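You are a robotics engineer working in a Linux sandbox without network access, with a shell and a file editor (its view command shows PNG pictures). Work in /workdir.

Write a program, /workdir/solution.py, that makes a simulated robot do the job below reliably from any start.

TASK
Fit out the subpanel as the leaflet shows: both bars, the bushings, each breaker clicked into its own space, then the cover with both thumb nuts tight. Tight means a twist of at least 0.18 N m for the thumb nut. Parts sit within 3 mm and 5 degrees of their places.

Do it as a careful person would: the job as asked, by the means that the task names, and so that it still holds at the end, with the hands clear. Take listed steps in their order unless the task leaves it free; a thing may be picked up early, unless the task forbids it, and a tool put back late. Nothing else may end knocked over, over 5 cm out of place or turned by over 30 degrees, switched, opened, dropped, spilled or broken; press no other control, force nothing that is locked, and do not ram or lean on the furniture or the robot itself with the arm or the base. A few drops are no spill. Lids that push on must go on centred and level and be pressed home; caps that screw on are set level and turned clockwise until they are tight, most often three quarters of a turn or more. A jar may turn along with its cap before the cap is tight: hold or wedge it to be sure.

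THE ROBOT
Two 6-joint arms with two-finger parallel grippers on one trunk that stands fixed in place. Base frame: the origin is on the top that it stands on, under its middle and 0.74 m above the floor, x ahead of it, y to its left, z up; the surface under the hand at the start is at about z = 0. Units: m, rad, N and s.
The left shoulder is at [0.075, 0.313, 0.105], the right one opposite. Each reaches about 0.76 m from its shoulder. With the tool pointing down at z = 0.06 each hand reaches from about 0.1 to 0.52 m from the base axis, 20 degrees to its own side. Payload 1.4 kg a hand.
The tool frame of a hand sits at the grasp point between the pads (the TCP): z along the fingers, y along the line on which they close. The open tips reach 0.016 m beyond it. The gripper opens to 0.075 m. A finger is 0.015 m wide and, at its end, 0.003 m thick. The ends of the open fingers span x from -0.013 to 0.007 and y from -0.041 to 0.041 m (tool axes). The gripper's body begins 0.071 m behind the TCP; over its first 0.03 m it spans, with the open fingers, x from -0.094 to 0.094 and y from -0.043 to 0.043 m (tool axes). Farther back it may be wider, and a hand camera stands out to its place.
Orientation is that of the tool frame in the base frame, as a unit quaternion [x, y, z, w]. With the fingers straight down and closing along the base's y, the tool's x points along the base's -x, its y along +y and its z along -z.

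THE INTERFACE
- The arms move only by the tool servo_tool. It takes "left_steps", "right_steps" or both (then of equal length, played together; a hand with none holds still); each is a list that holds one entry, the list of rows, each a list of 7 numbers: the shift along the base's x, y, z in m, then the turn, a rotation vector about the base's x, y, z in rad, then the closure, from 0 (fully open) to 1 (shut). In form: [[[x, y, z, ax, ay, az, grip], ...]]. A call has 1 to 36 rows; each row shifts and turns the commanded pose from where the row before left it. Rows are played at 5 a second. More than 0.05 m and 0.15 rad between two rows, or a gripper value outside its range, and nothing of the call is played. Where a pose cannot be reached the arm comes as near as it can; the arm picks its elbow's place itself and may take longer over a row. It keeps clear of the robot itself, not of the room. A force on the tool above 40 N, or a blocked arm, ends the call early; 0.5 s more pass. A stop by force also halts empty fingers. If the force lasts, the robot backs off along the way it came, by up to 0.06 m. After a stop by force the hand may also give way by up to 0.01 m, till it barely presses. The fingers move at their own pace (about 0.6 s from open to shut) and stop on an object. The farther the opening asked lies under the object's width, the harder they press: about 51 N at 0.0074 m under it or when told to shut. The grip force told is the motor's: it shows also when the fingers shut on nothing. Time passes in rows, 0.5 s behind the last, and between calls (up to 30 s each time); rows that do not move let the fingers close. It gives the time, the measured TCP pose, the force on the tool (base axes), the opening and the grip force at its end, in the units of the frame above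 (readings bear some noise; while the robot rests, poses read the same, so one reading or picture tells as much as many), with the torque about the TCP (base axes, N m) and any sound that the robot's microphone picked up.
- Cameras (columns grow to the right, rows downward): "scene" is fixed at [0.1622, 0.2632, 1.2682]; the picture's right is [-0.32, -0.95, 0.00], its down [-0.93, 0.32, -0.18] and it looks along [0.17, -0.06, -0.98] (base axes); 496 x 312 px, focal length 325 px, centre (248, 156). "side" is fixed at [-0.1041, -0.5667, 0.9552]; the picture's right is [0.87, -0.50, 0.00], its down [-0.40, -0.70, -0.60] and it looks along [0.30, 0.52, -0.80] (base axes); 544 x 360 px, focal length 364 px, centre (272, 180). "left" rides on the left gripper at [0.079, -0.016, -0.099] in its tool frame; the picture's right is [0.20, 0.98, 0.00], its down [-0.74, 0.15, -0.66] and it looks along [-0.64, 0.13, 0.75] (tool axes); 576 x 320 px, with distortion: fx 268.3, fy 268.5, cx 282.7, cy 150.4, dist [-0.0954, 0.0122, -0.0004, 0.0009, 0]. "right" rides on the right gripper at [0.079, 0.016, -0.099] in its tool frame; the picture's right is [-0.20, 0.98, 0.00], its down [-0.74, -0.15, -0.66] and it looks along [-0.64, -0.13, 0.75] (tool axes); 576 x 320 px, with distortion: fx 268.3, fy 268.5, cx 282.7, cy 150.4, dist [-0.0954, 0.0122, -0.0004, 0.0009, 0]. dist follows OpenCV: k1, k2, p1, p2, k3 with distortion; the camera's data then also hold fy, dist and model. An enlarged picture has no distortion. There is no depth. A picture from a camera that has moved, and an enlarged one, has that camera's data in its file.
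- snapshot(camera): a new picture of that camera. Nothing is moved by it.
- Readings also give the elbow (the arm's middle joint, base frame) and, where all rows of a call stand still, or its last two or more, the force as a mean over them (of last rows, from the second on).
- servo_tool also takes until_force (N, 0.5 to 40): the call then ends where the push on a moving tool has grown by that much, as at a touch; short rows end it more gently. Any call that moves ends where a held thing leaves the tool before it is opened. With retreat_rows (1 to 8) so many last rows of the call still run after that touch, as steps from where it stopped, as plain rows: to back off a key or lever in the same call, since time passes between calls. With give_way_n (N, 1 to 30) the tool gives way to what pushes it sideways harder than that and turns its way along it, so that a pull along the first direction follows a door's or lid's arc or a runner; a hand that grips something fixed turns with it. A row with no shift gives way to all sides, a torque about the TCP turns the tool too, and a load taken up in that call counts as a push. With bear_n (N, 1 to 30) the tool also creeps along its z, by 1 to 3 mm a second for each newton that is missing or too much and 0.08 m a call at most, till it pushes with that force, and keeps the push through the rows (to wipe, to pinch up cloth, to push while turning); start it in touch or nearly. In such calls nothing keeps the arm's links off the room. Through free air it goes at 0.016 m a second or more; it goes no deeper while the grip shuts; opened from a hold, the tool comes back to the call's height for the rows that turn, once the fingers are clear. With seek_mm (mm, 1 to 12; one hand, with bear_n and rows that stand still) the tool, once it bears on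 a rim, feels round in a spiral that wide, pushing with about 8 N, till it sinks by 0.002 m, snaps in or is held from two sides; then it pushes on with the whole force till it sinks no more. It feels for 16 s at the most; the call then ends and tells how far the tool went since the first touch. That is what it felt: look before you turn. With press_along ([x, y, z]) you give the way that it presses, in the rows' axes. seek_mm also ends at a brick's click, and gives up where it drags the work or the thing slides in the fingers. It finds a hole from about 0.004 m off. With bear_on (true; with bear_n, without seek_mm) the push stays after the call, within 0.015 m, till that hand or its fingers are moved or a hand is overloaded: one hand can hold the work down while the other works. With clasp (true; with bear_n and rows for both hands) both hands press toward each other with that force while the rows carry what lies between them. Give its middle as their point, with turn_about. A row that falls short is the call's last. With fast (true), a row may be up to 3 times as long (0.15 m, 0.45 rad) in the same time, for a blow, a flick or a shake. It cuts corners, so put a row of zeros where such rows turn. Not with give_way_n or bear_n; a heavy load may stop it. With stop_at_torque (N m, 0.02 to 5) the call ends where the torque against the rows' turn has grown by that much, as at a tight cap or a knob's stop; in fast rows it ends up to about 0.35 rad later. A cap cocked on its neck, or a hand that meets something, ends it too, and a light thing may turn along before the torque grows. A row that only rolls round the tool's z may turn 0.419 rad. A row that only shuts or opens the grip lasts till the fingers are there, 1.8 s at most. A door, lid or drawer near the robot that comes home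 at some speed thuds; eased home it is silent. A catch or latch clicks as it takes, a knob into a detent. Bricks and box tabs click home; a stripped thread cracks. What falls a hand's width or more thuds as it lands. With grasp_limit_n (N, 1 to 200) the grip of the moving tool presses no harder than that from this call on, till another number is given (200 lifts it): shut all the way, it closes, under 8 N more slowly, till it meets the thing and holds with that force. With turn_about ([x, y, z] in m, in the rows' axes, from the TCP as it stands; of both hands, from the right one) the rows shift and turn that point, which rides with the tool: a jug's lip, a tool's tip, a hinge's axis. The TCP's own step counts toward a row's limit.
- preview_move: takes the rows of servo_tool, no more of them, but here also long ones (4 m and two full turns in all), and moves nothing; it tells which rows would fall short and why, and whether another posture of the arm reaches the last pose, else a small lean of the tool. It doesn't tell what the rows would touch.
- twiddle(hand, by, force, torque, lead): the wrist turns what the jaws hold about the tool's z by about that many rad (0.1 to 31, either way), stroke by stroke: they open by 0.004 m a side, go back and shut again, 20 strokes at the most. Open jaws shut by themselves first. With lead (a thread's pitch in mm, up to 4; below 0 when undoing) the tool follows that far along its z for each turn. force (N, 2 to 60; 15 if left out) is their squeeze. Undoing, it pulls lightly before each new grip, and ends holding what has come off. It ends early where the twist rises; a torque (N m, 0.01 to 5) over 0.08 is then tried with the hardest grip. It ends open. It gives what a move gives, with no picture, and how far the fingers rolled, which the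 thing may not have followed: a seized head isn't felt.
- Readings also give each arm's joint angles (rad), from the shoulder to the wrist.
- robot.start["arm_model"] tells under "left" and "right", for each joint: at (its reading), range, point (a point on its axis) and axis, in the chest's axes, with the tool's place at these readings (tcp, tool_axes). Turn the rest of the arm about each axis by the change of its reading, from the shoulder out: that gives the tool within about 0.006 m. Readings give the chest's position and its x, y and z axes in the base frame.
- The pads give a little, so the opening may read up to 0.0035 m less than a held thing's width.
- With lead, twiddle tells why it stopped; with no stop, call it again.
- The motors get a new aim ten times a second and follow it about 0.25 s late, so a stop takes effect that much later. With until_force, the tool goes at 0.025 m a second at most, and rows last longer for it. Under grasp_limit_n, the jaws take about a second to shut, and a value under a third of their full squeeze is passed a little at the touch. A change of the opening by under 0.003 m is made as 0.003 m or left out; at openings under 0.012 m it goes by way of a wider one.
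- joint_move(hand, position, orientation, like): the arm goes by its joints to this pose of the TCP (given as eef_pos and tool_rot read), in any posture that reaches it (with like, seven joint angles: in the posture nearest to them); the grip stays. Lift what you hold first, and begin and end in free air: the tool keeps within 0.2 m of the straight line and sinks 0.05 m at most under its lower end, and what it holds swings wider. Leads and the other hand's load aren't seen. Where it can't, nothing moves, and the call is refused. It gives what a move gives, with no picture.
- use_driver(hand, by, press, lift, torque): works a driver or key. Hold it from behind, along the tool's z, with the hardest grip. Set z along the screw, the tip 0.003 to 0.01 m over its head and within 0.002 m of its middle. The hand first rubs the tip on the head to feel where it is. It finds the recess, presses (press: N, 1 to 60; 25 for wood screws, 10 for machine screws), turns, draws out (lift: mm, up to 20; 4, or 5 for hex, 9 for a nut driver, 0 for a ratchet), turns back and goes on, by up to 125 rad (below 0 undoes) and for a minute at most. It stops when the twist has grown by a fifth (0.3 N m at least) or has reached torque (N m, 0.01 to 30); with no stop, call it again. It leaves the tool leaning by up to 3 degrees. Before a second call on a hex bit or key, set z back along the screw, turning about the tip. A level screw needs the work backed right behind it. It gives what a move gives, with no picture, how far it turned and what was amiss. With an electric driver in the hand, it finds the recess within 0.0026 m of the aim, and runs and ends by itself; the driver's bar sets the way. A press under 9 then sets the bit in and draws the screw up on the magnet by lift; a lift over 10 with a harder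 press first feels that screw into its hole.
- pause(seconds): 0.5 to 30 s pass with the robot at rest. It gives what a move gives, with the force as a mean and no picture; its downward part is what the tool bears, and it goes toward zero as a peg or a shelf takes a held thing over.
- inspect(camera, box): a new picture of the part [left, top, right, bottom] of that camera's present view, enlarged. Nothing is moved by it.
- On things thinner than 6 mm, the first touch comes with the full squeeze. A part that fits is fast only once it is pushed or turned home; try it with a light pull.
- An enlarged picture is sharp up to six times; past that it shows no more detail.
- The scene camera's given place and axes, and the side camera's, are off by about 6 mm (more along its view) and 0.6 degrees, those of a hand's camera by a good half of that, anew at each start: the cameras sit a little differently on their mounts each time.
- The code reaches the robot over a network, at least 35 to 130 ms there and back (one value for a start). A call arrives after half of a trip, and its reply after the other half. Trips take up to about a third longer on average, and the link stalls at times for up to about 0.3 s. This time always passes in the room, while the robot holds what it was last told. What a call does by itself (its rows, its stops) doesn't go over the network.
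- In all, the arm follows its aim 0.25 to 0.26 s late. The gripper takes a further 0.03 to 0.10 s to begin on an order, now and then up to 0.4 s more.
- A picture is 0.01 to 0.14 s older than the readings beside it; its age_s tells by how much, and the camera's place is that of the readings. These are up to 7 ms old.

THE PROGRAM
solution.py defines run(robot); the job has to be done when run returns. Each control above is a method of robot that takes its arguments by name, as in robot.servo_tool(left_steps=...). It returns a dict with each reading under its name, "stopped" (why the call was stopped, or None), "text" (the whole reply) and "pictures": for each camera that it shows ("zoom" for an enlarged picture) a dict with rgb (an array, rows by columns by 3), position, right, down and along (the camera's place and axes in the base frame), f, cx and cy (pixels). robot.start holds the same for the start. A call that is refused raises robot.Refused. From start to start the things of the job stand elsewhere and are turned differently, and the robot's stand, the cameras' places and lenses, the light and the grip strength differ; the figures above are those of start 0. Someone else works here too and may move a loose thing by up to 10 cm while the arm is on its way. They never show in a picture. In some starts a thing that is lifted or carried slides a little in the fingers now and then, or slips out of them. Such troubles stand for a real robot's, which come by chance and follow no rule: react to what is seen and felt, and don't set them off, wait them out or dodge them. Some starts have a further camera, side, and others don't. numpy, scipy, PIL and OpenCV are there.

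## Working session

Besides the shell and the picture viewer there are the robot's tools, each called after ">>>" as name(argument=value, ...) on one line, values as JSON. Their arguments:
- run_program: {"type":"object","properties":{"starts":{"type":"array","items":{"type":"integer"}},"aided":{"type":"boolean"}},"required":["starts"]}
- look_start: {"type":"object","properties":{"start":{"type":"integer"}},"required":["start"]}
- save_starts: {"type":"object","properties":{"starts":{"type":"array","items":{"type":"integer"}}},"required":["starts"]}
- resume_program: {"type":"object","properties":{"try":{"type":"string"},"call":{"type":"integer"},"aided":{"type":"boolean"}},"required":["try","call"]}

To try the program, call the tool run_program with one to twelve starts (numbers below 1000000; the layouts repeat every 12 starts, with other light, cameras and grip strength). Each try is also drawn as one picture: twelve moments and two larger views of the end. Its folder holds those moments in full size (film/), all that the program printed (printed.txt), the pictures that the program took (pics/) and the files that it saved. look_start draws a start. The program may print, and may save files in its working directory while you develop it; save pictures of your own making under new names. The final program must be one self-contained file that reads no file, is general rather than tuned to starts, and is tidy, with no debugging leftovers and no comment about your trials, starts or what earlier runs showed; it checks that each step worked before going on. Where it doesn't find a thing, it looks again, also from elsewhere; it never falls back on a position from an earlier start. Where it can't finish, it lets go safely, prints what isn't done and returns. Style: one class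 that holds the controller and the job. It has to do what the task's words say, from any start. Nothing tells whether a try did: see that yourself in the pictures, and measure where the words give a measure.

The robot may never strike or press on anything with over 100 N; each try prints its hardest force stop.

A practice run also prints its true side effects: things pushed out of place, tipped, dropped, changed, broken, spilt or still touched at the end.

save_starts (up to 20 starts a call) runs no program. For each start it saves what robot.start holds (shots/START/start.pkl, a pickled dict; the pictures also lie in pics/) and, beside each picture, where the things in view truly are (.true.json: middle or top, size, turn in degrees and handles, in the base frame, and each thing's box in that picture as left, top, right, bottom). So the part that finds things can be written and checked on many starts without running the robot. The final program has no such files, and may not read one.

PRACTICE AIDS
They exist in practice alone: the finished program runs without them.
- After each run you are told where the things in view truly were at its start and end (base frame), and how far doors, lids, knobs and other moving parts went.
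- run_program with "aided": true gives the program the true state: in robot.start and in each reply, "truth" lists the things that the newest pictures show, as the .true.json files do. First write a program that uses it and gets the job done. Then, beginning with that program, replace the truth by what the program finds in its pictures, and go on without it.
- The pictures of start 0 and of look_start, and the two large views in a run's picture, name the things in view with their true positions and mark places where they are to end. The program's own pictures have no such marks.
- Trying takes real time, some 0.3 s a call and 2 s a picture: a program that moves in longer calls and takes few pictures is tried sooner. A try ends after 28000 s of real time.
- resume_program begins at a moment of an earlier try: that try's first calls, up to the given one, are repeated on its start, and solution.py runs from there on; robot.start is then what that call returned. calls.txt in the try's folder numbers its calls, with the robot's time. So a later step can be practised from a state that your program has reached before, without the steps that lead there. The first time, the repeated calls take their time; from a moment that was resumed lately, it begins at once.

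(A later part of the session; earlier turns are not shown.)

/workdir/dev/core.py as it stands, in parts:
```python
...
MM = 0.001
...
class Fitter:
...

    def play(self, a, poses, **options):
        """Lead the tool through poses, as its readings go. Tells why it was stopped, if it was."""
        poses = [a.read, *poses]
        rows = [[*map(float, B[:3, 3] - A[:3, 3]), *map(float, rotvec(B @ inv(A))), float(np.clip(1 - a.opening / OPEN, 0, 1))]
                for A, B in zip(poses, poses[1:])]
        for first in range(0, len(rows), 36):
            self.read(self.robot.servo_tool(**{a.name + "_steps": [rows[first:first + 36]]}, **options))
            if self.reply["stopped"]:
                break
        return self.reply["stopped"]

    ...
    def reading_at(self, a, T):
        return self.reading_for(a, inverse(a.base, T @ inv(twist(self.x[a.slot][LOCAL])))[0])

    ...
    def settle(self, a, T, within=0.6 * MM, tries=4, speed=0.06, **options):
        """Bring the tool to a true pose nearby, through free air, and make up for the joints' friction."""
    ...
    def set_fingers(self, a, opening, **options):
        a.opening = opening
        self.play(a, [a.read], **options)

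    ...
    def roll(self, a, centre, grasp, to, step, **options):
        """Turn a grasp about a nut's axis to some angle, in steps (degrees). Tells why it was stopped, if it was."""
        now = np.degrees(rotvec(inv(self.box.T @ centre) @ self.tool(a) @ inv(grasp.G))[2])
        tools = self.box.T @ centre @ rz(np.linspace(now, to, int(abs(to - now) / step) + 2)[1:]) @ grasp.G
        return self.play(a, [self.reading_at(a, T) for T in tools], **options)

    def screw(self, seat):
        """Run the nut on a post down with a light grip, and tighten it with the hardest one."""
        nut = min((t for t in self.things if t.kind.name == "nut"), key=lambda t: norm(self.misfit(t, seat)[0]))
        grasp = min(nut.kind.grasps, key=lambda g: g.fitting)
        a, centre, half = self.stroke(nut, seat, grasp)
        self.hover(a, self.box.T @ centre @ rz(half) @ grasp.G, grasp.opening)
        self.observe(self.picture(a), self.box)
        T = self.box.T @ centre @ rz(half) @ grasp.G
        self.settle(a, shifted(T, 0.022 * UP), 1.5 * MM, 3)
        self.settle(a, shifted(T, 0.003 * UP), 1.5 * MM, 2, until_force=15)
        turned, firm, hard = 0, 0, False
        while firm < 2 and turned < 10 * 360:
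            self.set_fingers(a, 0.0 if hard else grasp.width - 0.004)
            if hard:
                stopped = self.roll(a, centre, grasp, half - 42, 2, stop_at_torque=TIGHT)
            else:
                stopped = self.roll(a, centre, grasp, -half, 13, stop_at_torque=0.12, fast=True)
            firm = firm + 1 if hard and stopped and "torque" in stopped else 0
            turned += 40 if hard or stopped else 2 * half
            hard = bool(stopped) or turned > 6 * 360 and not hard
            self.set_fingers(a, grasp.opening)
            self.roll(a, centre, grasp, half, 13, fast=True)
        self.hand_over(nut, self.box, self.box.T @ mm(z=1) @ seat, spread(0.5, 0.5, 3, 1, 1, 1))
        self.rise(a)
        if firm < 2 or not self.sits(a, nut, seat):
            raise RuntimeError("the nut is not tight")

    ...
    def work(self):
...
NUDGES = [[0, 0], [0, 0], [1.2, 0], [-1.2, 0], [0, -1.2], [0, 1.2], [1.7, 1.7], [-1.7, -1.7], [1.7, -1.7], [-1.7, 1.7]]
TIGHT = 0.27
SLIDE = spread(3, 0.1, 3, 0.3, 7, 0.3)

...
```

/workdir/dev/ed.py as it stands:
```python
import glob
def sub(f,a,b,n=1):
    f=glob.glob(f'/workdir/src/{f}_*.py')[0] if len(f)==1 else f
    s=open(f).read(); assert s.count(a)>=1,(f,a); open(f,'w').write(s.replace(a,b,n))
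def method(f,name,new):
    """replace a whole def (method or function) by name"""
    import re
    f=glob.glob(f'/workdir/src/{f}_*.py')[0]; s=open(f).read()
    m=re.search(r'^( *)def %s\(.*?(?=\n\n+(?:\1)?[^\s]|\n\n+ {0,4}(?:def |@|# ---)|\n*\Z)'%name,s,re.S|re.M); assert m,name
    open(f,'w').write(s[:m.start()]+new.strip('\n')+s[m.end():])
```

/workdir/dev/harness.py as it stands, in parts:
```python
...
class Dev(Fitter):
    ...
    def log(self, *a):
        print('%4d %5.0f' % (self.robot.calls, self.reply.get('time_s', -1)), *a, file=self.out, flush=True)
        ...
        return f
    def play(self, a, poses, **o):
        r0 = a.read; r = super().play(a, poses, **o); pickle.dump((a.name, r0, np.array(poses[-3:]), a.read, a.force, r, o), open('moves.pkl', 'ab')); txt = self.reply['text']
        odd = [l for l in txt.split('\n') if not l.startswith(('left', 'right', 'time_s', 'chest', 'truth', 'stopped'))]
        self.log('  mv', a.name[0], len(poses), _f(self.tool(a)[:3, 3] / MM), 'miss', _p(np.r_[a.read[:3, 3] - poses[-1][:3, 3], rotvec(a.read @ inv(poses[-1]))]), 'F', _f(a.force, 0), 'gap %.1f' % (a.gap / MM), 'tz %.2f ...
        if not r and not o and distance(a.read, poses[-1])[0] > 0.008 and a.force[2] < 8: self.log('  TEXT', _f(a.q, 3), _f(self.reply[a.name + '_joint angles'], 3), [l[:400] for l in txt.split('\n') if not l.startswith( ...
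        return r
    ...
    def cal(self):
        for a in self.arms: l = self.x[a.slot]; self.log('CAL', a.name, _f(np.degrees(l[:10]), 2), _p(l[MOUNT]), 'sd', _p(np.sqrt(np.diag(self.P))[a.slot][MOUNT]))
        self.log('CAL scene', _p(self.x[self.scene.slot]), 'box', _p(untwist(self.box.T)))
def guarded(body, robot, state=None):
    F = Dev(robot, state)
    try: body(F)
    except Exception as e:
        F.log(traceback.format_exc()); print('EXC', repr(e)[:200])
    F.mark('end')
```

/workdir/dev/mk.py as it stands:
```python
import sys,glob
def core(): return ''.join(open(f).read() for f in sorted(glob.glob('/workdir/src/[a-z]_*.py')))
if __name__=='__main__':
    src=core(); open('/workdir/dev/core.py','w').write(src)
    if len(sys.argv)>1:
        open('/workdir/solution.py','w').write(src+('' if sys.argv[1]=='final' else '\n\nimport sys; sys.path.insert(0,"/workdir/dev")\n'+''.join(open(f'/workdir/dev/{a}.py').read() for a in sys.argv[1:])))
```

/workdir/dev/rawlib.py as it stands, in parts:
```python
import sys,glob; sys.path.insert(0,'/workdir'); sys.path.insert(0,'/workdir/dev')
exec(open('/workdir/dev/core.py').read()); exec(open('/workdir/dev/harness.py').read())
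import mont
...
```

```bash
cd /workdir; grep -v "PIC\|obs .* T \|obs co B" runs/026_start13/log.txt | cut -c1-190 | awk 'NR<62 || /stopped|MARK|FIT|TROU|TAKE|PUT|0.27|^ *[0-9]+ +[0-9]+ \[/' | head -130
```

```text
  86   141 STEP nut
  96   148   mv l 21 [-28.2 558.4 259.7] miss [0.3 -0.6 1.2][-0.0 -0.4 0.1] F [0 1 2] gap 17.8    
  97   150   mv r 5 [-29.5 -559.0 259.1] miss [-0.9 0.1 0.6][-0.2 0.4 -0.1] F [0 -1 2] gap 75.0    
 106   150 TAKE nut left axis 1  lean 0 [343 -95 0]
 107   160   mv l 33 [342.2 -93.6 66.5] miss [-0.3 1.0 1.5][-0.3 -0.0 -0.5] F [-1 0 1] gap 17.8    
 108   161   mv l 1 [342.2 -94.5 65.4] miss [0.0 -1.0 -1.0][0.1 -0.1 0.0] F [-3 3 -0] gap 35.7    
 111   162   mv l 2 [341.8 -96.2 41.3] miss [-0.7 -1.5 -0.7][-0.1 -0.1 0.5] F [-3 4 -0] gap 35.7    
 112   164   mv l 2 [341.2 -93.0 23.7] miss [-1.3 1.6 -2.4][0.6 0.3 -0.1] F [2 -4 -0] gap 35.7  {'until_force': 20}  
 113   164   mv l 1 [344.3 -95.1 25.9] miss [1.7 -0.6 -0.1][-0.1 -0.1 0.0] F [2 -2 -0] gap 35.7  {'until_force': 20}  
 114   165   mv l 1 [341.7 -93.2 20.1] miss [-0.8 1.4 0.1][-0.0 -0.1 0.0] F [4 -3 0] gap 35.7    
 115   166   mv l 1 [343.5 -96.9 22.3] miss [0.9 -2.3 2.4][-0.3 -0.2 -0.4] F [-2 4 -1] gap 35.7    
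 116   167   mv l 1 [343.8 -96.2 21.5] miss [0.3 0.6 -0.8][0.0 -0.1 0.1] F [2 -3 3] gap 24.2    
 117   168   mv l 2 [343.0 -96.1 47.6] miss [-0.7 0.2 -3.9][0.4 0.4 -0.2] F [-0 -0 -1] gap 24.2    
 118   168   obs nu H True n58 m0.75 s2 [-0.7 0.1 -0.5][-0.2 0.3 -0.1]  true-err [4 6 2] tilt 2
 118   168   in hand vs grasp [0.4 0.1 0.3][0.0 0.2 0.0]
 119   172   mv l 16 [255.2 281.2 127.2] miss [-1.6 0.0 4.7][-0.2 0.4 0.4] F [2 -1 1] gap 24.2    
 120   172   obs nu H True n58 m0.72 s0 [0.2 0.2 -0.2][0.0 0.1 -0.0]  true-err [-3 5 0] tilt 1
 121   174   mv l 2 [256.8 280.8 104.5] miss [0.2 -0.3 0.1][-0.2 0.0 -0.1] F [1 -1 0] gap 24.2  {'until_force': 20}  
 122   175   mv l 1 [257.4 281.1 100.8] miss [0.7 -0.1 -0.1][-0.3 -0.1 -0.0] F [0 1 -0] gap 24.2    
 122   175   FIT lined [0.8 -0.2 10.9] [-0.3 -0.1 -0.0]
 123   175   obs nu H True n58 m0.79 s0 [0.2 0.2 -0.2][0.0 0.0 -0.0]  true-err [-4 5 -0] tilt 0
 124   176   mv l 1 [256.8 281.7 99.9] miss [0.2 0.6 -0.2][0.1 -0.2 0.0] F [2 0 0] gap 24.2    
 125   177   mv l 1 [257.2 281.9 99.6] miss [0.5 0.8 -0.5][0.1 0.0 -0.2] F [-2 0 -3] gap 24.2    
 126   177   mv l 1 [257.4 281.3 100.0] miss [0.7 0.2 -0.1][0.1 -0.1 -0.3] F [-0 1 -1] gap 24.2    
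 127   178   mv l 1 [256.6 280.5 100.2] miss [-0.1 -0.6 0.1][0.1 -0.1 0.0] F [0 -0 -1] gap 24.2    
 128   180   mv l 4 [256.5 281.7 90.6] miss [-0.1 0.6 0.7][0.1 -0.5 0.1] F [2 -1 4] gap 24.2  {'until_force': 8}  
 128   180   FIT entered [0.0 0.6 0.7] [0.1 -0.4 0.1]
 129   181   mv l 1 [256.7 281.7 90.7] miss [0.2 0.0 0.1][0.0 -0.0 -0.0] F [0 0 1] gap 35.2    
 130   182   mv l 3 [255.3 281.0 135.2] miss [-1.3 -0.6 -0.5][0.1 0.5 -0.1] F [0 0 -0] gap 35.2    
 131   182   obs nu B True n97 m0.76 s1 [0.8 0.3 0.5][-0.3 -0.2 -0.0]  true-err [-3 6 -0] tilt 0
 131   182   FIT sits True [0.3 0.1 0.6] [-0.1 0.1 0.0]
 131   182 == MARK done nut real 41 cpu 7 pics 24
 131   182 STEP screw
 132   187   mv l 17 [256.6 281.6 129.1] miss [0.2 -0.2 0.1][-0.2 -0.2 -0.3] F [1 -0 -0] gap 35.2    
 134   188   mv l 2 [254.0 280.9 106.0] miss [-2.4 -1.0 -0.1][-0.2 0.0 -0.2] F [1 -1 1] gap 35.2    
 135   189   mv l 1 [255.5 281.7 105.6] miss [-0.9 -0.2 -0.5][-0.2 0.3 0.1] F [-1 0 -1] gap 35.2    
 136   190   mv l 2 [257.8 282.0 88.3] miss [1.5 0.0 1.2][0.2 -0.1 0.3] F [1 0 1] gap 35.2  {'until_force': 15}  
 137   191   mv l 1 [256.6 281.7 87.1] miss [0.3 -0.2 0.0][0.1 -0.0 0.2] F [2 0 2] gap 35.2  {'until_force': 15}  
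 138   192   mv l 1 [257.2 281.7 86.4] miss [0.7 0.0 -0.7][-0.0 -0.3 0.1] F [-1 0 -0] gap 24.5    
 139   196   mv l 13 [257.0 281.6 85.4] miss [0.7 -0.2 1.3][-0.3 -0.2 0.3] F [0 -2 9] gap 24.5 tz 0.06 {'stop_at_torque': 0.12, 'fast': True}  
 140   197   mv l 1 [257.3 281.5 85.8] miss [0.3 -0.1 0.4][-0.1 -0.3 -0.0] F [-0 -0 -1] gap 35.5    
 141   200   mv l 12 [256.3 282.9 82.1] miss [-0.0 1.0 -1.9][-0.4 -0.4 -0.9] F [1 -0 0] gap 35.5  {'fast': True}  
 142   201   mv l 1 [256.8 283.0 82.2] miss [0.6 0.1 0.1][-0.1 -0.2 0.3] F [1 -2 -1] gap 24.8    
 143   205   mv l 12 [256.7 280.5 82.5] miss [0.5 -1.4 -1.6][-0.6 -0.6 0.4] F [-1 0 -2] gap 24.5 tz 0.09 {'stop_at_torque': 0.12, 'fast': True}  
 144   206   mv l 1 [256.0 280.8 83.4] miss [-0.7 0.3 0.9][0.0 -0.2 -0.3] F [2 -0 0] gap 35.5    
 145   209   mv l 12 [255.6 283.4 84.3] miss [-0.7 1.6 0.3][-0.6 -0.2 -0.6] F [2 1 1] gap 35.5  {'fast': True}  
 146   210   mv l 1 [256.8 283.0 84.2] miss [1.3 -0.4 -0.1][-0.1 -0.6 0.2] F [3 0 1] gap 24.8    
 147   214   mv l 12 [257.0 279.7 84.6] miss [0.8 -2.2 0.6][-0.6 -1.3 0.3] F [2 -2 3] gap 24.5 tz 0.03 {'stop_at_torque': 0.12, 'fast': True}  
 148   216   mv l 1 [257.8 280.0 84.6] miss [0.8 0.2 0.0][0.0 -0.3 0.1] F [1 0 -0] gap 35.5    
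 149   219   mv l 12 [253.6 284.6 84.0] miss [-2.6 2.9 -0.0][-1.2 -0.7 -0.7] F [1 -0 1] gap 35.5  {'fast': True}  
 150   220   mv l 1 [256.7 284.0 84.3] miss [3.1 -0.6 0.3][-0.2 -0.8 0.6] F [1 -2 -0] gap 24.8    
 151   224   mv l 12 [256.4 279.9 83.7] miss [0.3 -2.0 -0.3][-0.6 -2.1 -0.3] F [3 -2 6] gap 24.5 tz 0.06 {'stop_at_torque': 0.12, 'fast': True}  
 152   226   mv l 1 [257.4 279.5 83.9] miss [1.0 -0.5 0.2][-0.1 -0.2 -0.0] F [0 0 0] gap 35.5    
 153   229   mv l 13 [252.2 283.0 83.8] miss [-4.1 1.4 -0.2][-2.0 -1.1 -0.4] F [-1 -0 1] gap 35.6  {'fast': True}  
 154   230   mv l 1 [255.9 282.2 83.9] miss [3.8 -0.9 0.1][0.1 -1.0 0.5] F [3 -0 2] gap 24.6    
 155   235   mv l 13 [256.0 281.2 83.5] miss [-0.0 -0.7 -0.5][-1.0 -2.6 0.2] F [2 2 0] gap 24.6 tz 0.03 {'stop_at_torque': 0.12, 'fast': True}  
 156   236   mv l 1 [252.0 283.0 83.5] miss [-4.1 1.9 0.0][0.6 0.9 -0.4] F [1 1 0] gap 35.6    
 157   240   mv l 13 [255.1 281.8 84.5] miss [-1.2 -0.0 0.5][-0.3 -0.1 -0.2] F [-1 0 -2] gap 35.6  {'fast': True}  
 158   241   mv l 1 [256.9 282.1 84.1] miss [1.8 0.3 -0.4][-0.4 -0.4 0.3] F [3 -2 -1] gap 24.5    
 159   245   mv l 13 [256.7 281.2 84.0] miss [0.5 -0.7 -0.1][-0.3 -1.0 0.6] F [2 -1 0] gap 24.5 tz 0.06 {'stop_at_torque': 0.12, 'fast': True}  
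 160   246   mv l 1 [256.1 281.1 83.9] miss [-0.6 -0.1 -0.1][0.1 0.2 -0.2] F [0 0 1] gap 35.5    
 195   332   mv l 21 [258.0 281.8 83.4] miss [1.8 -0.0 -0.6][0.6 -0.2 5.0] F [2 1 1] gap 24.0 tz -0.08 {'stop_at_torque': 0.27} stopped in row 21 (left hand): the torque grew by the amount a
 199   338   mv l 21 [257.5 282.0 83.8] miss [1.5 1.0 -0.2][-0.5 -0.4 34.4] F [-0 0 -0] gap 24.1 tz -0.07 {'stop_at_torque': 0.27} stopped in row 6 (left hand): the torque grew by the amount
 203   341   FIT sits True [0.2 -0.1 0.4] [0.1 0.1 0.0]
 203   341 == MARK done screw real 187 cpu 7 pics 26
 203   341 [([0.26, 0.276, 0.072], 70.0, 0), ([0.467, -0.026, 0.008], 122.0, 0)]
 212   341 TAKE nut right axis 1  lean 0 [469 -16 0]
 230   369   FIT lined [-0.4 -0.3 10.1] [-0.1 0.1 0.2]
 236   373   FIT entered [0.4 1.0 1.6] [0.2 -0.3 -0.1]
 239   376   FIT sits True [0.5 0.0 0.8] [-0.2 0.2 -0.0]
 239   376 == MARK done nut real 219 cpu 10 pics 41
 303   539   mv l 21 [262.0 30.1 84.5] miss [-0.3 -0.7 0.4][-0.1 -0.6 0.7] F [0 2 1] gap 24.2 tz 0.05 {'stop_at_torque': 0.27}  
 307   544   mv l 12 [263.8 29.5 83.5] miss [2.9 -2.6 -1.2][-2.6 -0.4 87.0] F [2 -2 2] gap 24.4 tz -0.14 {'stop_at_torque': 0.12, 'fast': True} stopped in row 7 (left hand): the torque grew 
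 311   552   mv l 22 [263.9 30.0 83.5] miss [2.2 -0.5 -0.6][-0.3 -0.1 26.8] F [3 -1 1] gap 24.0 tz -0.06 {'stop_at_torque': 0.27} stopped in row 10 (left hand): the torque grew by the amount
 315   557   mv l 22 [264.0 30.3 83.4] miss [2.5 -0.0 -0.7][-0.5 0.0 40.1] F [1 -2 1] gap 24.8 tz -0.06 {'stop_at_torque': 0.27} stopped in row 3 (left hand): the torque grew by the amount a
 319   560   FIT sits True [0.2 -0.2 0.5] [0.1 0.1 0.0]
 319   560 == MARK done screw real 394 cpu 10 pics 43
 319   560 [([0.26, 0.276, 0.072], 70.0, 0), ([0.26, 0.024, 0.072], 157.0, 0)]
 321   568 == MARK done withdraw real 398 cpu 11 pics 43
 321   568 == MARK end real 398 cpu 11 pics 43
```

```bash
cd /workdir/dev; cat > /tmp/e.py <<'E'
import sys; sys.path.insert(0,'/workdir/dev')
from ed import *
sub('g','''    def play(self, a, poses, **options):
        """Lead the tool through poses, as its readings go. Tells why it was stopped, if it was."""
        poses = [a.read, *poses]
''','''    def play(self, a, poses, origin=None, **options):
        """Lead the tool through poses, as its readings go. Tells why it was stopped, if it was.

        The rows start from the last reading, which makes up for how far the tool had trailed, or from an origin.
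        """
        poses = [a.read if origin is None else origin, *poses]
''')
sub('h','''int(abs(to - now) / step) + 2)[1:]) @ grasp.G
        return self.play(a, [self.reading_at(a, T) for T in tools], **options)''','''int(abs(to - now) / step) + 2)) @ grasp.G
        origin, *poses = [self.reading_at(a, T) for T in tools]
        return self.play(a, poses, origin, **options)''')
sub('h','''            self.set_fingers(a, 0.0 if hard else grasp.width - 0.004)
            if hard:
                stopped = self.roll(a, centre, grasp, half - 42, 2, stop_at_torque=TIGHT)''','''            self.settle(a, T, 1.5 * MM, 2)
            self.set_fingers(a, 0.0 if hard else grasp.width - 0.004)
            if hard:
                stopped = self.roll(a, centre, grasp, max(half - 64, -half), 2, stop_at_torque=0.32 if turned < 8 * 360 else 0.24)''')
sub('h','turned += 40 if hard','turned += 60 if hard')
sub('h','\nTIGHT = 0.27','')
sub('/workdir/dev/harness.py','''    def play(self, a, poses, **o):
        r0 = a.read; r = super().play(a, poses, **o);''','''    def play(self, a, poses, origin=None, **o):
        r0 = a.read; r = super().play(a, poses, origin, **o);''')
E
python3 /tmp/e.py
cat > full.py <<'E'
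def body(F): F.work(); F.cal()
def run(robot): guarded(body,robot)
E
python3 mk.py harness full; python3 -c "import core"
```

```text
(no output)
```

>>> run_program(starts=[12,43], aided=true)

```text
start 12: the program ran to its end; ended at 1128 s after 979 calls; force stops 5, the hardest at 52 N; side effects: none; picture: runs/027_start12/film.png
truly, at the start (base frame, m): neutral bar middle [0.49, 0.297, 0.008], turned -96.0 degrees; ground bar middle [0.596, 0.421, 0.008], turned -112.0 degrees; cable bushing middle [0.636, 0.502, 0.013], turned 3.0 degrees; cable bushing middle [0.408, 0.335, 0.013], turned 31.0 degrees; cable bushing middle [0.435, 0.181, 0.013], turned -93.0 degrees; subpanel cover middle [0.355, 0.546, 0.021], turned -97.0 degrees; orange double breaker middle [0.419, -0.171, 0.025], turned -139.0 degrees; yellow breaker middle [0.207, -0.182, 0.012], turned 104.0 degrees; white breaker middle [0.496, 0.021, 0.012], turned 27.0 degrees; blue breaker middle [0.128, 0.049, 0.012], turned -124.0 degrees; yellow breaker middle [0.274, -0.424, 0.012], turned 107.0 degrees; yellow breaker middle [0.427, 0.043, 0.012], turned 178.0 degrees; white breaker middle [0.51, -0.285, 0.012], turned -170.0 degrees; thumb nut middle [0.098, -0.182, 0.008], turned 163.0 degrees; thumb nut middle [0.502, -0.064, 0.008], turned 101.0 degrees; cable staple carton middle [0.67, -0.35, 0.035], turned -99.0 degrees
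truly, at the end (base frame, m): neutral bar middle [0.245, 0.208, 0.034], turned -90.0 degrees; ground bar middle [0.244, 0.091, 0.034], turned 91.0 degrees; cable bushing middle [0.202, 0.08, 0.049], turned -90.0 degrees; cable bushing middle [0.202, 0.22, 0.049], turned -90.0 degrees; cable bushing middle [0.201, 0.15, 0.049], turned -90.0 degrees; subpanel cover middle [0.355, 0.546, 0.021], turned -97.0 degrees; orange double breaker middle [0.321, 0.226, 0.047], turned -90.0 degrees; yellow breaker middle [0.321, 0.188, 0.047], turned -90.0 degrees; white breaker middle [0.515, 0.046, 0.012], turned 29.0 degrees; blue breaker middle [0.321, 0.137, 0.047], turned -90.0 degrees; yellow breaker middle [0.321, 0.112, 0.047], turned -90.0 degrees; yellow breaker middle [0.425, 0.039, 0.012], turned -179.0 degrees; white breaker middle [0.321, 0.163, 0.047], turned -90.0 degrees; thumb nut middle [0.098, -0.182, 0.008], turned 163.0 degrees; thumb nut middle [0.502, -0.064, 0.008], turned 101.0 degrees
fitting the yellow breaker: the yellow breaker did not click in
fitting the yellow breaker: the yellow breaker did not click in
fitting the yellow breaker: the left hand was held up: None
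fitting the yellow breaker: a thing is not where it was
fitting the yellow breaker: a thing is not where it was
fitting the yellow breaker: a thing is not where it was
fitting the yellow breaker: the right hand was held up: None
fitting the yellow breaker: the left hand was held up: None
fitting the yellow breaker: there is no room to take the yellow breaker this way
fitting the yellow breaker: the left hand was held up: stopped in row 2 (left hand): the force on the tool passed its limit at 46 N (the r
fitting the yellow breaker: the left arm finds no clear way
fitting the yellow breaker: the left arm finds no clear way
fitting the yellow breaker: there is no room to take the yellow breaker this way
fitting the yellow breaker: the right hand was held up: None
withdrawing: the right arm was held up on its way: None
Not done: fitting the yellow breaker, fitting the white breaker, fitting the cover, fitting the nut, tightening the nut, fitting the nut, tightening the nut

start 43: the program ran to its end; ended at 1066 s after 818 calls; force stops 0; side effects: none; picture: runs/027_start43/film.png
truly, at the start (base frame, m): neutral bar middle [0.46, 0.076, 0.008], turned -77.0 degrees; ground bar middle [0.568, 0.033, 0.008], turned -15.0 degrees; cable bushing middle [0.497, -0.156, 0.013], turned -54.0 degrees; cable bushing middle [0.5, -0.039, 0.013], turned 124.0 degrees; cable bushing middle [0.446, -0.44, 0.013], turned 162.0 degrees; subpanel cover middle [0.271, 0.075, 0.023], turned -63.0 degrees; orange double breaker middle [0.508, -0.564, 0.025], turned 18.0 degrees; yellow breaker middle [0.439, -0.242, 0.012], turned -168.0 degrees; white breaker middle [0.259, -0.498, 0.012], turned 130.0 degrees; blue breaker middle [0.033, -0.527, 0.012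], turned -70.0 degrees; yellow breaker middle [0.373, -0.708, 0.012], turned -1.0 degrees; yellow breaker middle [0.401, -0.555, 0.012], turned -179.0 degrees; white breaker middle [0.093, -0.645, 0.012], turned 59.0 degrees; thumb nut middle [0.216, -0.83, 0.008], turned 142.0 degrees; thumb nut middle [0.378, -0.79, 0.008], turned 18.0 degrees; leaflet middle [0.655, -0.265, 0.133], turned -92.0 degrees
truly, at the end (base frame, m): neutral bar middle [0.245, -0.241, 0.034], turned -90.0 degrees; ground bar middle [0.243, -0.358, 0.034], turned 90.0 degrees; cable bushing middle [0.201, -0.3, 0.049], turned 90.0 degrees; cable bushing middle [0.202, -0.37, 0.049], turned 90.0 degrees; cable bushing middle [0.201, -0.23, 0.049], turned -90.0 degrees; subpanel cover middle [0.271, 0.075, 0.023], turned -63.0 degrees; orange double breaker middle [0.321, -0.224, 0.047], turned -90.0 degrees; yellow breaker middle [0.321, -0.262, 0.047], turned -90.0 degrees; white breaker middle [0.259, -0.498, 0.012], turned 130.0 degrees; blue breaker middle [0.005, -0.703, 0.012], turned 119.0 degrees; yellow breaker middle [0.296, -0.408, 0.032], turned -58.0 degrees; yellow breaker middle [0.401, -0.555, 0.012], turned -179.0 degrees; white breaker middle [0.321, -0.287, 0.047], turned -90.0 degrees; thumb nut middle [0.216, -0.83, 0.008], turned 142.0 degrees; thumb nut middle [0.378, -0.79, 0.008], turned 18.0 degrees
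fitting the orange breaker: the right arm was held up on its way: stopped in row 8 (right hand): the held thing left the tool; the command
fitting the yellow breaker: the right arm was held up on its way: stopped in row 12 (right hand): the held thing left the tool; the comman
fitting the blue breaker: the right arm was held up on its way: stopped in row 28 (right hand): the held thing left the tool; the comman
fitting the blue breaker: a thing is not where it was
fitting the blue breaker: the right hand was held up: None
fitting the blue breaker: the right hand was held up: None
fitting the blue breaker: a thing is not where it was
fitting the blue breaker: a thing is not where it was
fitting the blue breaker: a thing is not where it was
fitting the blue breaker: the right hand was held up: None
fitting the blue breaker: a thing is not where it was
fitting the blue breaker: the right hand was held up: None
withdrawing: the right arm was held up on its way: None
Not done: fitting the blue breaker, fitting the yellow breaker, fitting the yellow breaker, fitting the white breaker, fitting the cover, fitting the nut, tightening the nut, fitting the nut, tightening the nut
```

```bash
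cd /workdir; cat > dev/sm.sh <<'E'
#!/bin/bash
# summary of a run
for d in "$@"; do for f in /workdir/runs/$d*/log.txt; do echo "== $f"; grep -h "TROUBLE\|FAILED\|SLID\|MARK end\|Traceback\|sits False\|PRESS False.*breaker" $f | cut -c1-${W:-150} | head -${N:-25}; done; done
E
chmod +x dev/sm.sh; dev/sm.sh 027
```

```text
== /workdir/runs/027_start12/log.txt
 597   713 !! TROUBLE fitting the yellow breaker RuntimeError('the yellow breaker did not click in')
 631   735 !! TROUBLE fitting the yellow breaker RuntimeError('the yellow breaker did not click in')
 647   743   SLID [0.1 -8.5 1.0][-32.0 -0.5 0.3]
 648   746 !! TROUBLE fitting the yellow breaker RuntimeError('the left hand was held up: None')
 669   765 !! TROUBLE fitting the yellow breaker RuntimeError('a thing is not where it was')
 738   832 !! TROUBLE fitting the yellow breaker RuntimeError('a thing is not where it was')
 788   893 !! TROUBLE fitting the yellow breaker RuntimeError('a thing is not where it was')
 856  1008 !! TROUBLE fitting the yellow breaker RuntimeError('the right hand was held up: None')
 873  1028 !! TROUBLE fitting the yellow breaker RuntimeError('the left hand was held up: None')
 889  1036 !! TROUBLE fitting the yellow breaker RuntimeError('there is no room to take the yellow breaker this way')
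 908  1054 !! TROUBLE fitting the yellow breaker RuntimeError('the left hand was held up: stopped in row 2 (left hand): the force on the tool passed i
 918  1055 !! TROUBLE fitting the yellow breaker RuntimeError('the left arm finds no clear way')
 928  1060 !! TROUBLE fitting the yellow breaker RuntimeError('the left arm finds no clear way')
 958  1095 !! TROUBLE fitting the yellow breaker RuntimeError('there is no room to take the yellow breaker this way')
 974  1115 !! TROUBLE fitting the yellow breaker RuntimeError('the right hand was held up: None')
 974  1115 == MARK FAILED fitting the yellow breaker real 1037 cpu 167 pics 460
 976  1124 !! TROUBLE withdrawing RuntimeError('the right arm was held up on its way: None')
 979  1128 == MARK end real 1044 cpu 168 pics 460
== /workdir/runs/027_start43/log.txt
 300   362 !! TROUBLE fitting the orange breaker RuntimeError('the right arm was held up on its way: stopped in row 8 (right hand): the held thing lef
 383   444 !! TROUBLE fitting the yellow breaker RuntimeError('the right arm was held up on its way: stopped in row 12 (right hand): the held thing le
 695   962 !! TROUBLE fitting the blue breaker RuntimeError('the right arm was held up on its way: stopped in row 28 (right hand): the held thing left
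 709   974 !! TROUBLE fitting the blue breaker RuntimeError('a thing is not where it was')
 722   988 !! TROUBLE fitting the blue breaker RuntimeError('the right hand was held up: None')
 738   996 !! TROUBLE fitting the blue breaker RuntimeError('the right hand was held up: None')
 750  1006 !! TROUBLE fitting the blue breaker RuntimeError('a thing is not where it was')
 761  1016 !! TROUBLE fitting the blue breaker RuntimeError('a thing is not where it was')
 772  1028 !! TROUBLE fitting the blue breaker RuntimeError('a thing is not where it was')
 787  1042 !! TROUBLE fitting the blue breaker RuntimeError('the right hand was held up: None')
 799  1047 !! TROUBLE fitting the blue breaker RuntimeError('a thing is not where it was')
 813  1058 !! TROUBLE fitting the blue breaker RuntimeError('the right hand was held up: None')
 813  1058 == MARK FAILED fitting the blue breaker real 896 cpu 113 pics 390
 815  1062 !! TROUBLE withdrawing RuntimeError('the right arm was held up on its way: None')
 818  1066 == MARK end real 902 cpu 113 pics 390
```

```bash
cd /workdir; grep "MARK\|PRESS\|FIT " runs/027_start12/log.txt | cut -c1-110 | awk '$1<660' | grep -v "lined\|PRESS F"; awk '$1>=570 && $1<=650' runs/027_start12/log.txt | grep -v "PIC\|obs .* [TB] " | cut -c1-170
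```

```text
  50   105 == MARK done finding the things real 85 cpu 25 pics 32
  76   126   FIT entered [-0.5 -0.4 0.5] [0.0 0.0 0.1]
  82   130   FIT sits True [-0.5 0.1 -0.1] [-0.5 -0.7 0.2]
  82   130 == MARK done fitting the neutral bar real 108 cpu 27 pics 47
 114   161   FIT entered [0.1 -1.1 1.5] [-0.0 -0.1 -0.1]
 120   165   FIT sits True [0.6 -0.2 0.5] [-0.5 -1.9 0.4]
 120   165 == MARK done fitting the ground bar real 140 cpu 30 pics 62
 157   200   FIT entered [0.4 -1.2 0.3] [-0.6 -0.2 -0.0]
 163   204   FIT sits True [-0.0 -0.1 0.2] [-0.2 0.5 0.0]
 163   204 == MARK done fitting the bushing real 177 cpu 32 pics 78
 192   228   FIT entered [0.0 -1.2 1.4] [-0.4 0.1 0.1]
 198   232   FIT sits True [-0.1 -0.1 0.1] [-0.4 0.4 0.2]
 198   232 == MARK done fitting the bushing real 207 cpu 35 pics 93
 229   261   FIT entered [0.1 -1.8 0.9] [-0.3 0.5 0.2]
 236   266   FIT sits True [-0.2 -0.2 1.1] [-0.2 -0.4 0.5]
 236   266 == MARK done fitting the bushing real 242 cpu 37 pics 108
 312   363   FIT entered [0.2 -0.9 0.9] [0.0 -0.1 0.0]
 316   366   PRESS True
 319   368   FIT sits True [-0.3 -0.0 0.0] [-0.1 0.3 0.1]
 319   368 == MARK done fitting the orange breaker real 335 cpu 42 pics 133
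 374   439   FIT entered [-0.2 -0.6 1.1] [-0.1 -0.2 0.0]
 378   442   PRESS True
 381   444   FIT sits True [-0.0 0.1 0.1] [0.3 0.0 -0.1]
 381   444 == MARK done fitting the yellow breaker real 406 cpu 47 pics 153
 452   534   FIT entered [0.8 -0.7 1.0] [-0.0 0.1 -0.1]
 456   537   PRESS True
 459   539   FIT sits True [-0.1 0.1 -0.1] [0.1 -0.0 0.0]
 459   539 == MARK done fitting the white breaker real 487 cpu 54 pics 178
 528   632   FIT entered [0.8 -0.5 -0.0] [-0.3 -0.2 -0.1]
 533   636   PRESS True
 536   638   FIT sits True [-0.2 -0.3 -0.0] [-0.8 0.2 0.1]
 536   638 == MARK done fitting the blue breaker real 570 cpu 60 pics 203
 586   704   FIT entered [0.1 -1.3 -0.5] [0.0 -0.1 -0.3]
 619   726   FIT entered [0.5 -0.5 0.2] [-0.7 -0.3 0.0]
 570   686   mv l 2 [160.3 -86.7 71.4] miss [-1.2 0.2 -0.3][0.1 0.0 0.1] F [0 -1 1] gap 50.3  {'until_force': 20}  
 571   687   mv l 1 [160.7 -86.4 67.7] miss [-0.6 0.6 2.1][-0.1 0.1 -0.1] F [1 -1 9] gap 50.3    
 572   688   mv l 1 [160.5 -86.4 67.3] miss [-0.8 0.6 1.7][-0.2 0.2 -0.2] F [0 -0 9] gap 50.3    
 573   689   mv l 1 [160.2 -87.6 67.2] miss [-0.4 -1.2 0.0][-0.5 0.2 -0.0] F [1 -3 10] gap 39.4    
 574   690   mv l 2 [163.2 -87.6 90.6] miss [3.0 -0.2 -6.7][0.2 -0.6 0.0] F [-1 1 -2] gap 39.4    
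 575   691   mv l 1 [162.1 -88.3 98.9] miss [1.8 -0.7 1.6][0.3 -0.4 -0.1] F [-1 2 -2] gap 39.4    
 576   691   obs yebr H True n219 m0.74 s1 [-0.5 -0.0 1.4][-0.0 0.5 -0.2]  true-err [-13 0 4] tilt 1
 576   691   in hand vs grasp [0.2 0.0 -1.2][-0.1 0.4 0.1]
 577   696   mv l 23 [301.6 113.3 114.7] miss [-4.4 -0.8 2.2][0.3 -0.3 0.6] F [1 0 -0] gap 39.4    
 578   696   obs yebr H True n198 m0.68 s0 [0.1 0.0 0.2][0.1 -0.1 -0.0]  true-err [-14 5 -1] tilt 1
 579   698   mv l 2 [306.6 116.7 93.6] miss [0.9 0.3 -1.0][0.2 0.3 0.0] F [-0 -0 0] gap 39.4  {'until_force': 20}  
 580   699   mv l 1 [305.8 118.0 89.4] miss [0.2 -0.9 -1.5][0.1 0.1 -0.1] F [-0 -1 -1] gap 39.4    
 581   700   mv l 1 [305.9 118.8 90.0] miss [0.4 -0.1 -0.8][-0.3 -0.1 0.0] F [2 -2 -1] gap 39.4    
 581   700   FIT lined [0.4 -0.4 13.6] [-0.3 -0.1 0.0]
 582   700   obs yebr H True n158 m0.63 s0 [-0.0 0.0 0.1][0.4 0.2 -0.1]  true-err [-15 4 -1] tilt 0
 583   700   mv l 1 [306.5 118.5 90.7] miss [1.0 -0.5 0.7][-0.2 -0.2 0.0] F [-1 0 -3] gap 39.4    
 584   701   mv l 1 [305.7 118.9 89.9] miss [0.2 -0.1 -0.2][-0.2 0.2 0.1] F [-2 0 -2] gap 39.4    
 585   703   mv l 5 [306.0 118.6 78.5] miss [0.4 -0.3 3.3][-0.3 -0.1 -0.1] F [-0 -1 0] gap 39.4  {'until_force': 8}  
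 586   704   mv l 2 [305.6 117.6 75.8] miss [-0.1 -1.4 0.5][0.0 -0.1 -0.3] F [-0 -1 5] gap 39.4  {'until_force': 10}  
 586   704   FIT entered [0.1 -1.3 -0.5] [0.0 -0.1 -0.3]
 587   704   mv l 1 [305.7 118.0 75.1] miss [0.1 0.4 1.8][0.2 -0.2 0.0] F [1 -2 13] gap 39.4    
 588   705   mv l 1 [305.3 118.7 74.4] miss [-0.3 0.6 1.9][-0.2 -0.4 0.1] F [0 -3 18] gap 39.4    
 589   706   mv l 1 [305.6 118.7 73.5] miss [0.3 0.0 1.6][0.0 -0.0 0.0] F [-1 -3 20] gap 39.4    
 590   707   mv l 1 [304.5 119.8 72.2] miss [-1.1 1.1 1.1][0.2 0.3 0.1] F [-1 -4 25] gap 39.4    
 591   708   mv l 1 [303.8 119.9 70.7] miss [-0.7 0.1 0.9][0.2 0.2 -0.0] F [-1 -5 28] gap 39.4    
 592   708   mv l 1 [303.6 119.9 68.9] miss [-0.2 0.0 0.7][0.2 0.0 0.0] F [-2 -5 29] gap 39.4    
 593   709   mv l 1 [303.4 120.3 68.2] miss [-0.2 0.4 1.8][0.0 0.0 -0.0] F [-1 -5 35] gap 39.4    
 594   710   mv l 1 [304.6 118.6 74.5] miss [1.2 -1.7 9.1][-0.8 -0.8 -0.2] F [-2 -1 15] gap 39.4   stopped in row 1 (left hand): the force on the tool passed its limit at
 595   711   mv l 1 [305.0 118.3 75.5] miss [0.3 -0.3 -3.7][0.2 0.1 0.0] F [-2 0 6] gap 39.4    stops so far: 1, the hardest at 42 N
 596   712   mv l 1 [304.8 118.3 76.0] miss [-0.2 0.0 -1.4][-0.0 -0.0 0.0] F [-1 1 2] gap 39.4    stops so far: 1, the hardest at 42 N
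 596   712   PRESS False
 597   713   mv l 2 [304.6 118.9 91.9] miss [-0.1 0.6 -4.3][0.3 0.6 -0.1] F [1 -1 -2] gap 39.4    stops so far: 1, the hardest at 42 N
 597   713 !! TROUBLE fitting the yellow breaker RuntimeError('the yellow breaker did not click in')
 597   713 RECOVER
 598   714   mv l 3 [304.4 118.7 122.6] miss [-0.3 -0.3 0.7][-0.0 -0.0 0.0] F [0 -1 -3] gap 39.4    stops so far: 1, the hardest at 42 N
 608   717   mv l 5 [304.8 115.1 114.2] miss [-1.1 1.4 2.0][0.4 0.1 -0.3] F [-1 2 -1] gap 39.4    stops so far: 1, the hardest at 42 N
 609   717   obs yebr H True n198 m0.70 s0 [0.1 0.1 0.2][-0.0 0.0 -0.0]  true-err [-15 3 -1] tilt 0
 610   718   mv l 2 [307.4 114.8 94.9] miss [1.6 -1.3 0.6][-0.2 0.3 0.4] F [0 0 -1] gap 39.4  {'until_force': 20}  stops so far: 1, the hardest at 42 N
 611   719   mv l 1 [304.8 115.8 92.8] miss [-1.0 -0.4 -1.5][-0.1 0.1 0.1] F [1 -0 -0] gap 39.4  {'until_force': 20}  stops so far: 1, the hardest at 42 N
 612   720   mv l 1 [304.8 117.9 90.6] miss [-1.1 -0.8 -0.2][-0.1 0.1 0.1] F [0 -2 -0] gap 39.4    stops so far: 1, the hardest at 42 N
 613   721   mv l 1 [306.2 119.1 90.1] miss [0.4 0.4 -0.6][-0.1 -0.0 0.2] F [-1 -1 -1] gap 39.4    stops so far: 1, the hardest at 42 N
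 613   721   FIT lined [0.4 0.3 13.9] [-0.1 -0.0 0.2]
 614   721   obs yebr H True n158 m0.63 s0 [-0.0 0.1 -0.0][0.4 -0.0 -0.2]  true-err [-15 5 -0] tilt 0
 615   722   mv l 1 [306.7 117.9 91.2] miss [0.9 -0.8 1.4][-0.3 -0.0 0.2] F [-0 0 -2] gap 39.4    stops so far: 1, the hardest at 42 N
 616   722   mv l 1 [306.4 117.9 90.4] miss [0.5 -0.9 0.5][0.2 -0.2 -0.2] F [2 -1 -0] gap 39.4    stops so far: 1, the hardest at 42 N
 617   723   mv l 1 [306.3 118.6 89.1] miss [0.5 -0.1 -0.7][-0.0 -0.1 0.1] F [1 -2 0] gap 39.4    stops so far: 1, the hardest at 42 N
 618   724   mv l 1 [306.1 118.6 89.6] miss [0.3 -0.1 -0.2][-0.0 -0.1 0.1] F [1 -2 -1] gap 39.4    stops so far: 1, the hardest at 42 N
 619   726   mv l 5 [306.0 118.9 76.3] miss [0.3 0.3 1.3][-0.7 -0.3 -0.0] F [1 -1 1] gap 39.4  {'until_force': 8}  stops so far: 1, the hardest at 42 N
 619   726   FIT entered [0.5 -0.5 0.2] [-0.7 -0.3 0.0]
 620   726   mv l 1 [306.3 119.1 75.6] miss [0.4 0.2 1.8][-0.1 -0.1 -0.1] F [1 -4 7] gap 39.4    stops so far: 1, the hardest at 42 N
 621   727   mv l 1 [305.9 119.0 75.0] miss [-0.4 -0.1 1.9][0.0 -0.2 -0.2] F [-0 -6 14] gap 39.4    stops so far: 1, the hardest at 42 N
 622   728   mv l 1 [305.8 119.1 74.3] miss [-0.1 0.0 1.9][0.1 -0.2 0.2] F [-0 -7 19] gap 39.4    stops so far: 1, the hardest at 42 N
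 623   729   mv l 1 [304.9 120.1 72.9] miss [-0.9 1.0 1.0][-0.0 0.2 -0.0] F [1 -7 22] gap 39.4    stops so far: 1, the hardest at 42 N
 624   729   mv l 1 [304.6 120.3 72.3] miss [-0.3 0.2 1.9][0.1 0.1 -0.0] F [-0 -5 24] gap 39.4    stops so far: 1, the hardest at 42 N
 625   730   mv l 1 [304.3 120.4 72.0] miss [-0.3 0.1 2.2][-0.1 -0.1 -0.2] F [2 -8 30] gap 39.4    stops so far: 1, the hardest at 42 N
 626   731   mv l 1 [303.6 120.4 69.4] miss [-0.7 0.0 -0.2][0.1 0.1 -0.0] F [3 -9 32] gap 39.4    stops so far: 1, the hardest at 42 N
 627   732   mv l 1 [303.2 120.7 68.7] miss [-0.4 0.3 1.9][-0.1 -0.1 0.0] F [2 -9 35] gap 39.4    stops so far: 1, the hardest at 42 N
 628   733   mv l 1 [304.6 118.8 74.6] miss [1.4 -2.0 8.7][-0.6 -0.8 0.0] F [-1 -3 17] gap 39.4   stopped in row 1 (left hand): the force on the tool passed its limit at 
 629   733   mv l 1 [304.7 118.8 75.8] miss [0.0 0.1 -4.2][0.1 0.1 -0.2] F [1 -0 8] gap 39.4    stops so far: 2, the hardest at 43 N
 630   734   mv l 1 [304.9 119.0 76.3] miss [0.2 0.2 -1.9][0.2 0.3 0.2] F [-2 1 2] gap 39.4    stops so far: 2, the hardest at 43 N
 630   734   PRESS False
 631   735   mv l 2 [304.7 119.4 95.0] miss [-0.1 0.5 -1.5][0.2 0.3 -0.0] F [0 0 -3] gap 39.4    stops so far: 2, the hardest at 43 N
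 631   735 !! TROUBLE fitting the yellow breaker RuntimeError('the yellow breaker did not click in')
 631   735 RECOVER
 632   736   mv l 3 [305.2 119.5 123.7] miss [0.5 0.0 -1.3][0.0 0.2 -0.1] F [0 0 -2] gap 39.4    stops so far: 2, the hardest at 43 N
 642   740   mv l 5 [303.5 115.2 115.1] miss [-2.3 1.6 3.0][-0.1 0.3 -0.2] F [0 1 -1] gap 39.4    stops so far: 2, the hardest at 43 N
 643   740   obs yebr H True n198 m0.69 s0 [0.0 0.3 0.1][0.4 -0.0 0.1]  true-err [-15 3 -2] tilt 0
 644   741   mv l 2 [306.7 114.9 93.1] miss [0.9 -1.2 -1.1][0.0 -0.1 0.2] F [-3 1 -1] gap 39.4  {'until_force': 20}  stops so far: 2, the hardest at 43 N
 645   742   mv l 1 [305.5 118.3 89.5] miss [-0.3 -0.4 -1.3][0.3 0.1 0.4] F [0 -2 -0] gap 39.4    stops so far: 2, the hardest at 43 N
 646   743   mv l 1 [305.4 118.6 91.6] miss [-0.3 -0.0 1.0][-0.0 -0.1 0.1] F [-1 0 -1] gap 39.4    stops so far: 2, the hardest at 43 N
 646   743   FIT lined [-0.2 0.0 15.5] [-0.0 -0.1 0.1]
 647   743   SLID [0.1 -8.5 1.0][-32.0 -0.5 0.3]
 647   743   obs yebr H True n238 m0.73 s0 [-0.1 -0.0 -0.0][-0.1 -0.0 0.0]  true-err [-15 -4 -0] tilt 0
 648   746   mv l 9 [307.5 96.5 83.3] miss [2.4 -15.1 -5.6][-8.3 -0.7 -0.2] F [-0 -7 4] gap 39.4    stops so far: 2, the hardest at 43 N
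 648   746   TEXT [-0.908 0.597 1.324 1.460 -0.249 0.597] [0.908 0.597 0.000 1.323 1.461 1.820 -0.595] ["left joints allow a turn about the tool's z of: [1.396, -0.175]",
 648   746 !! TROUBLE fitting the yellow breaker RuntimeError('the left hand was held up: None')
 648   746 RECOVER
```

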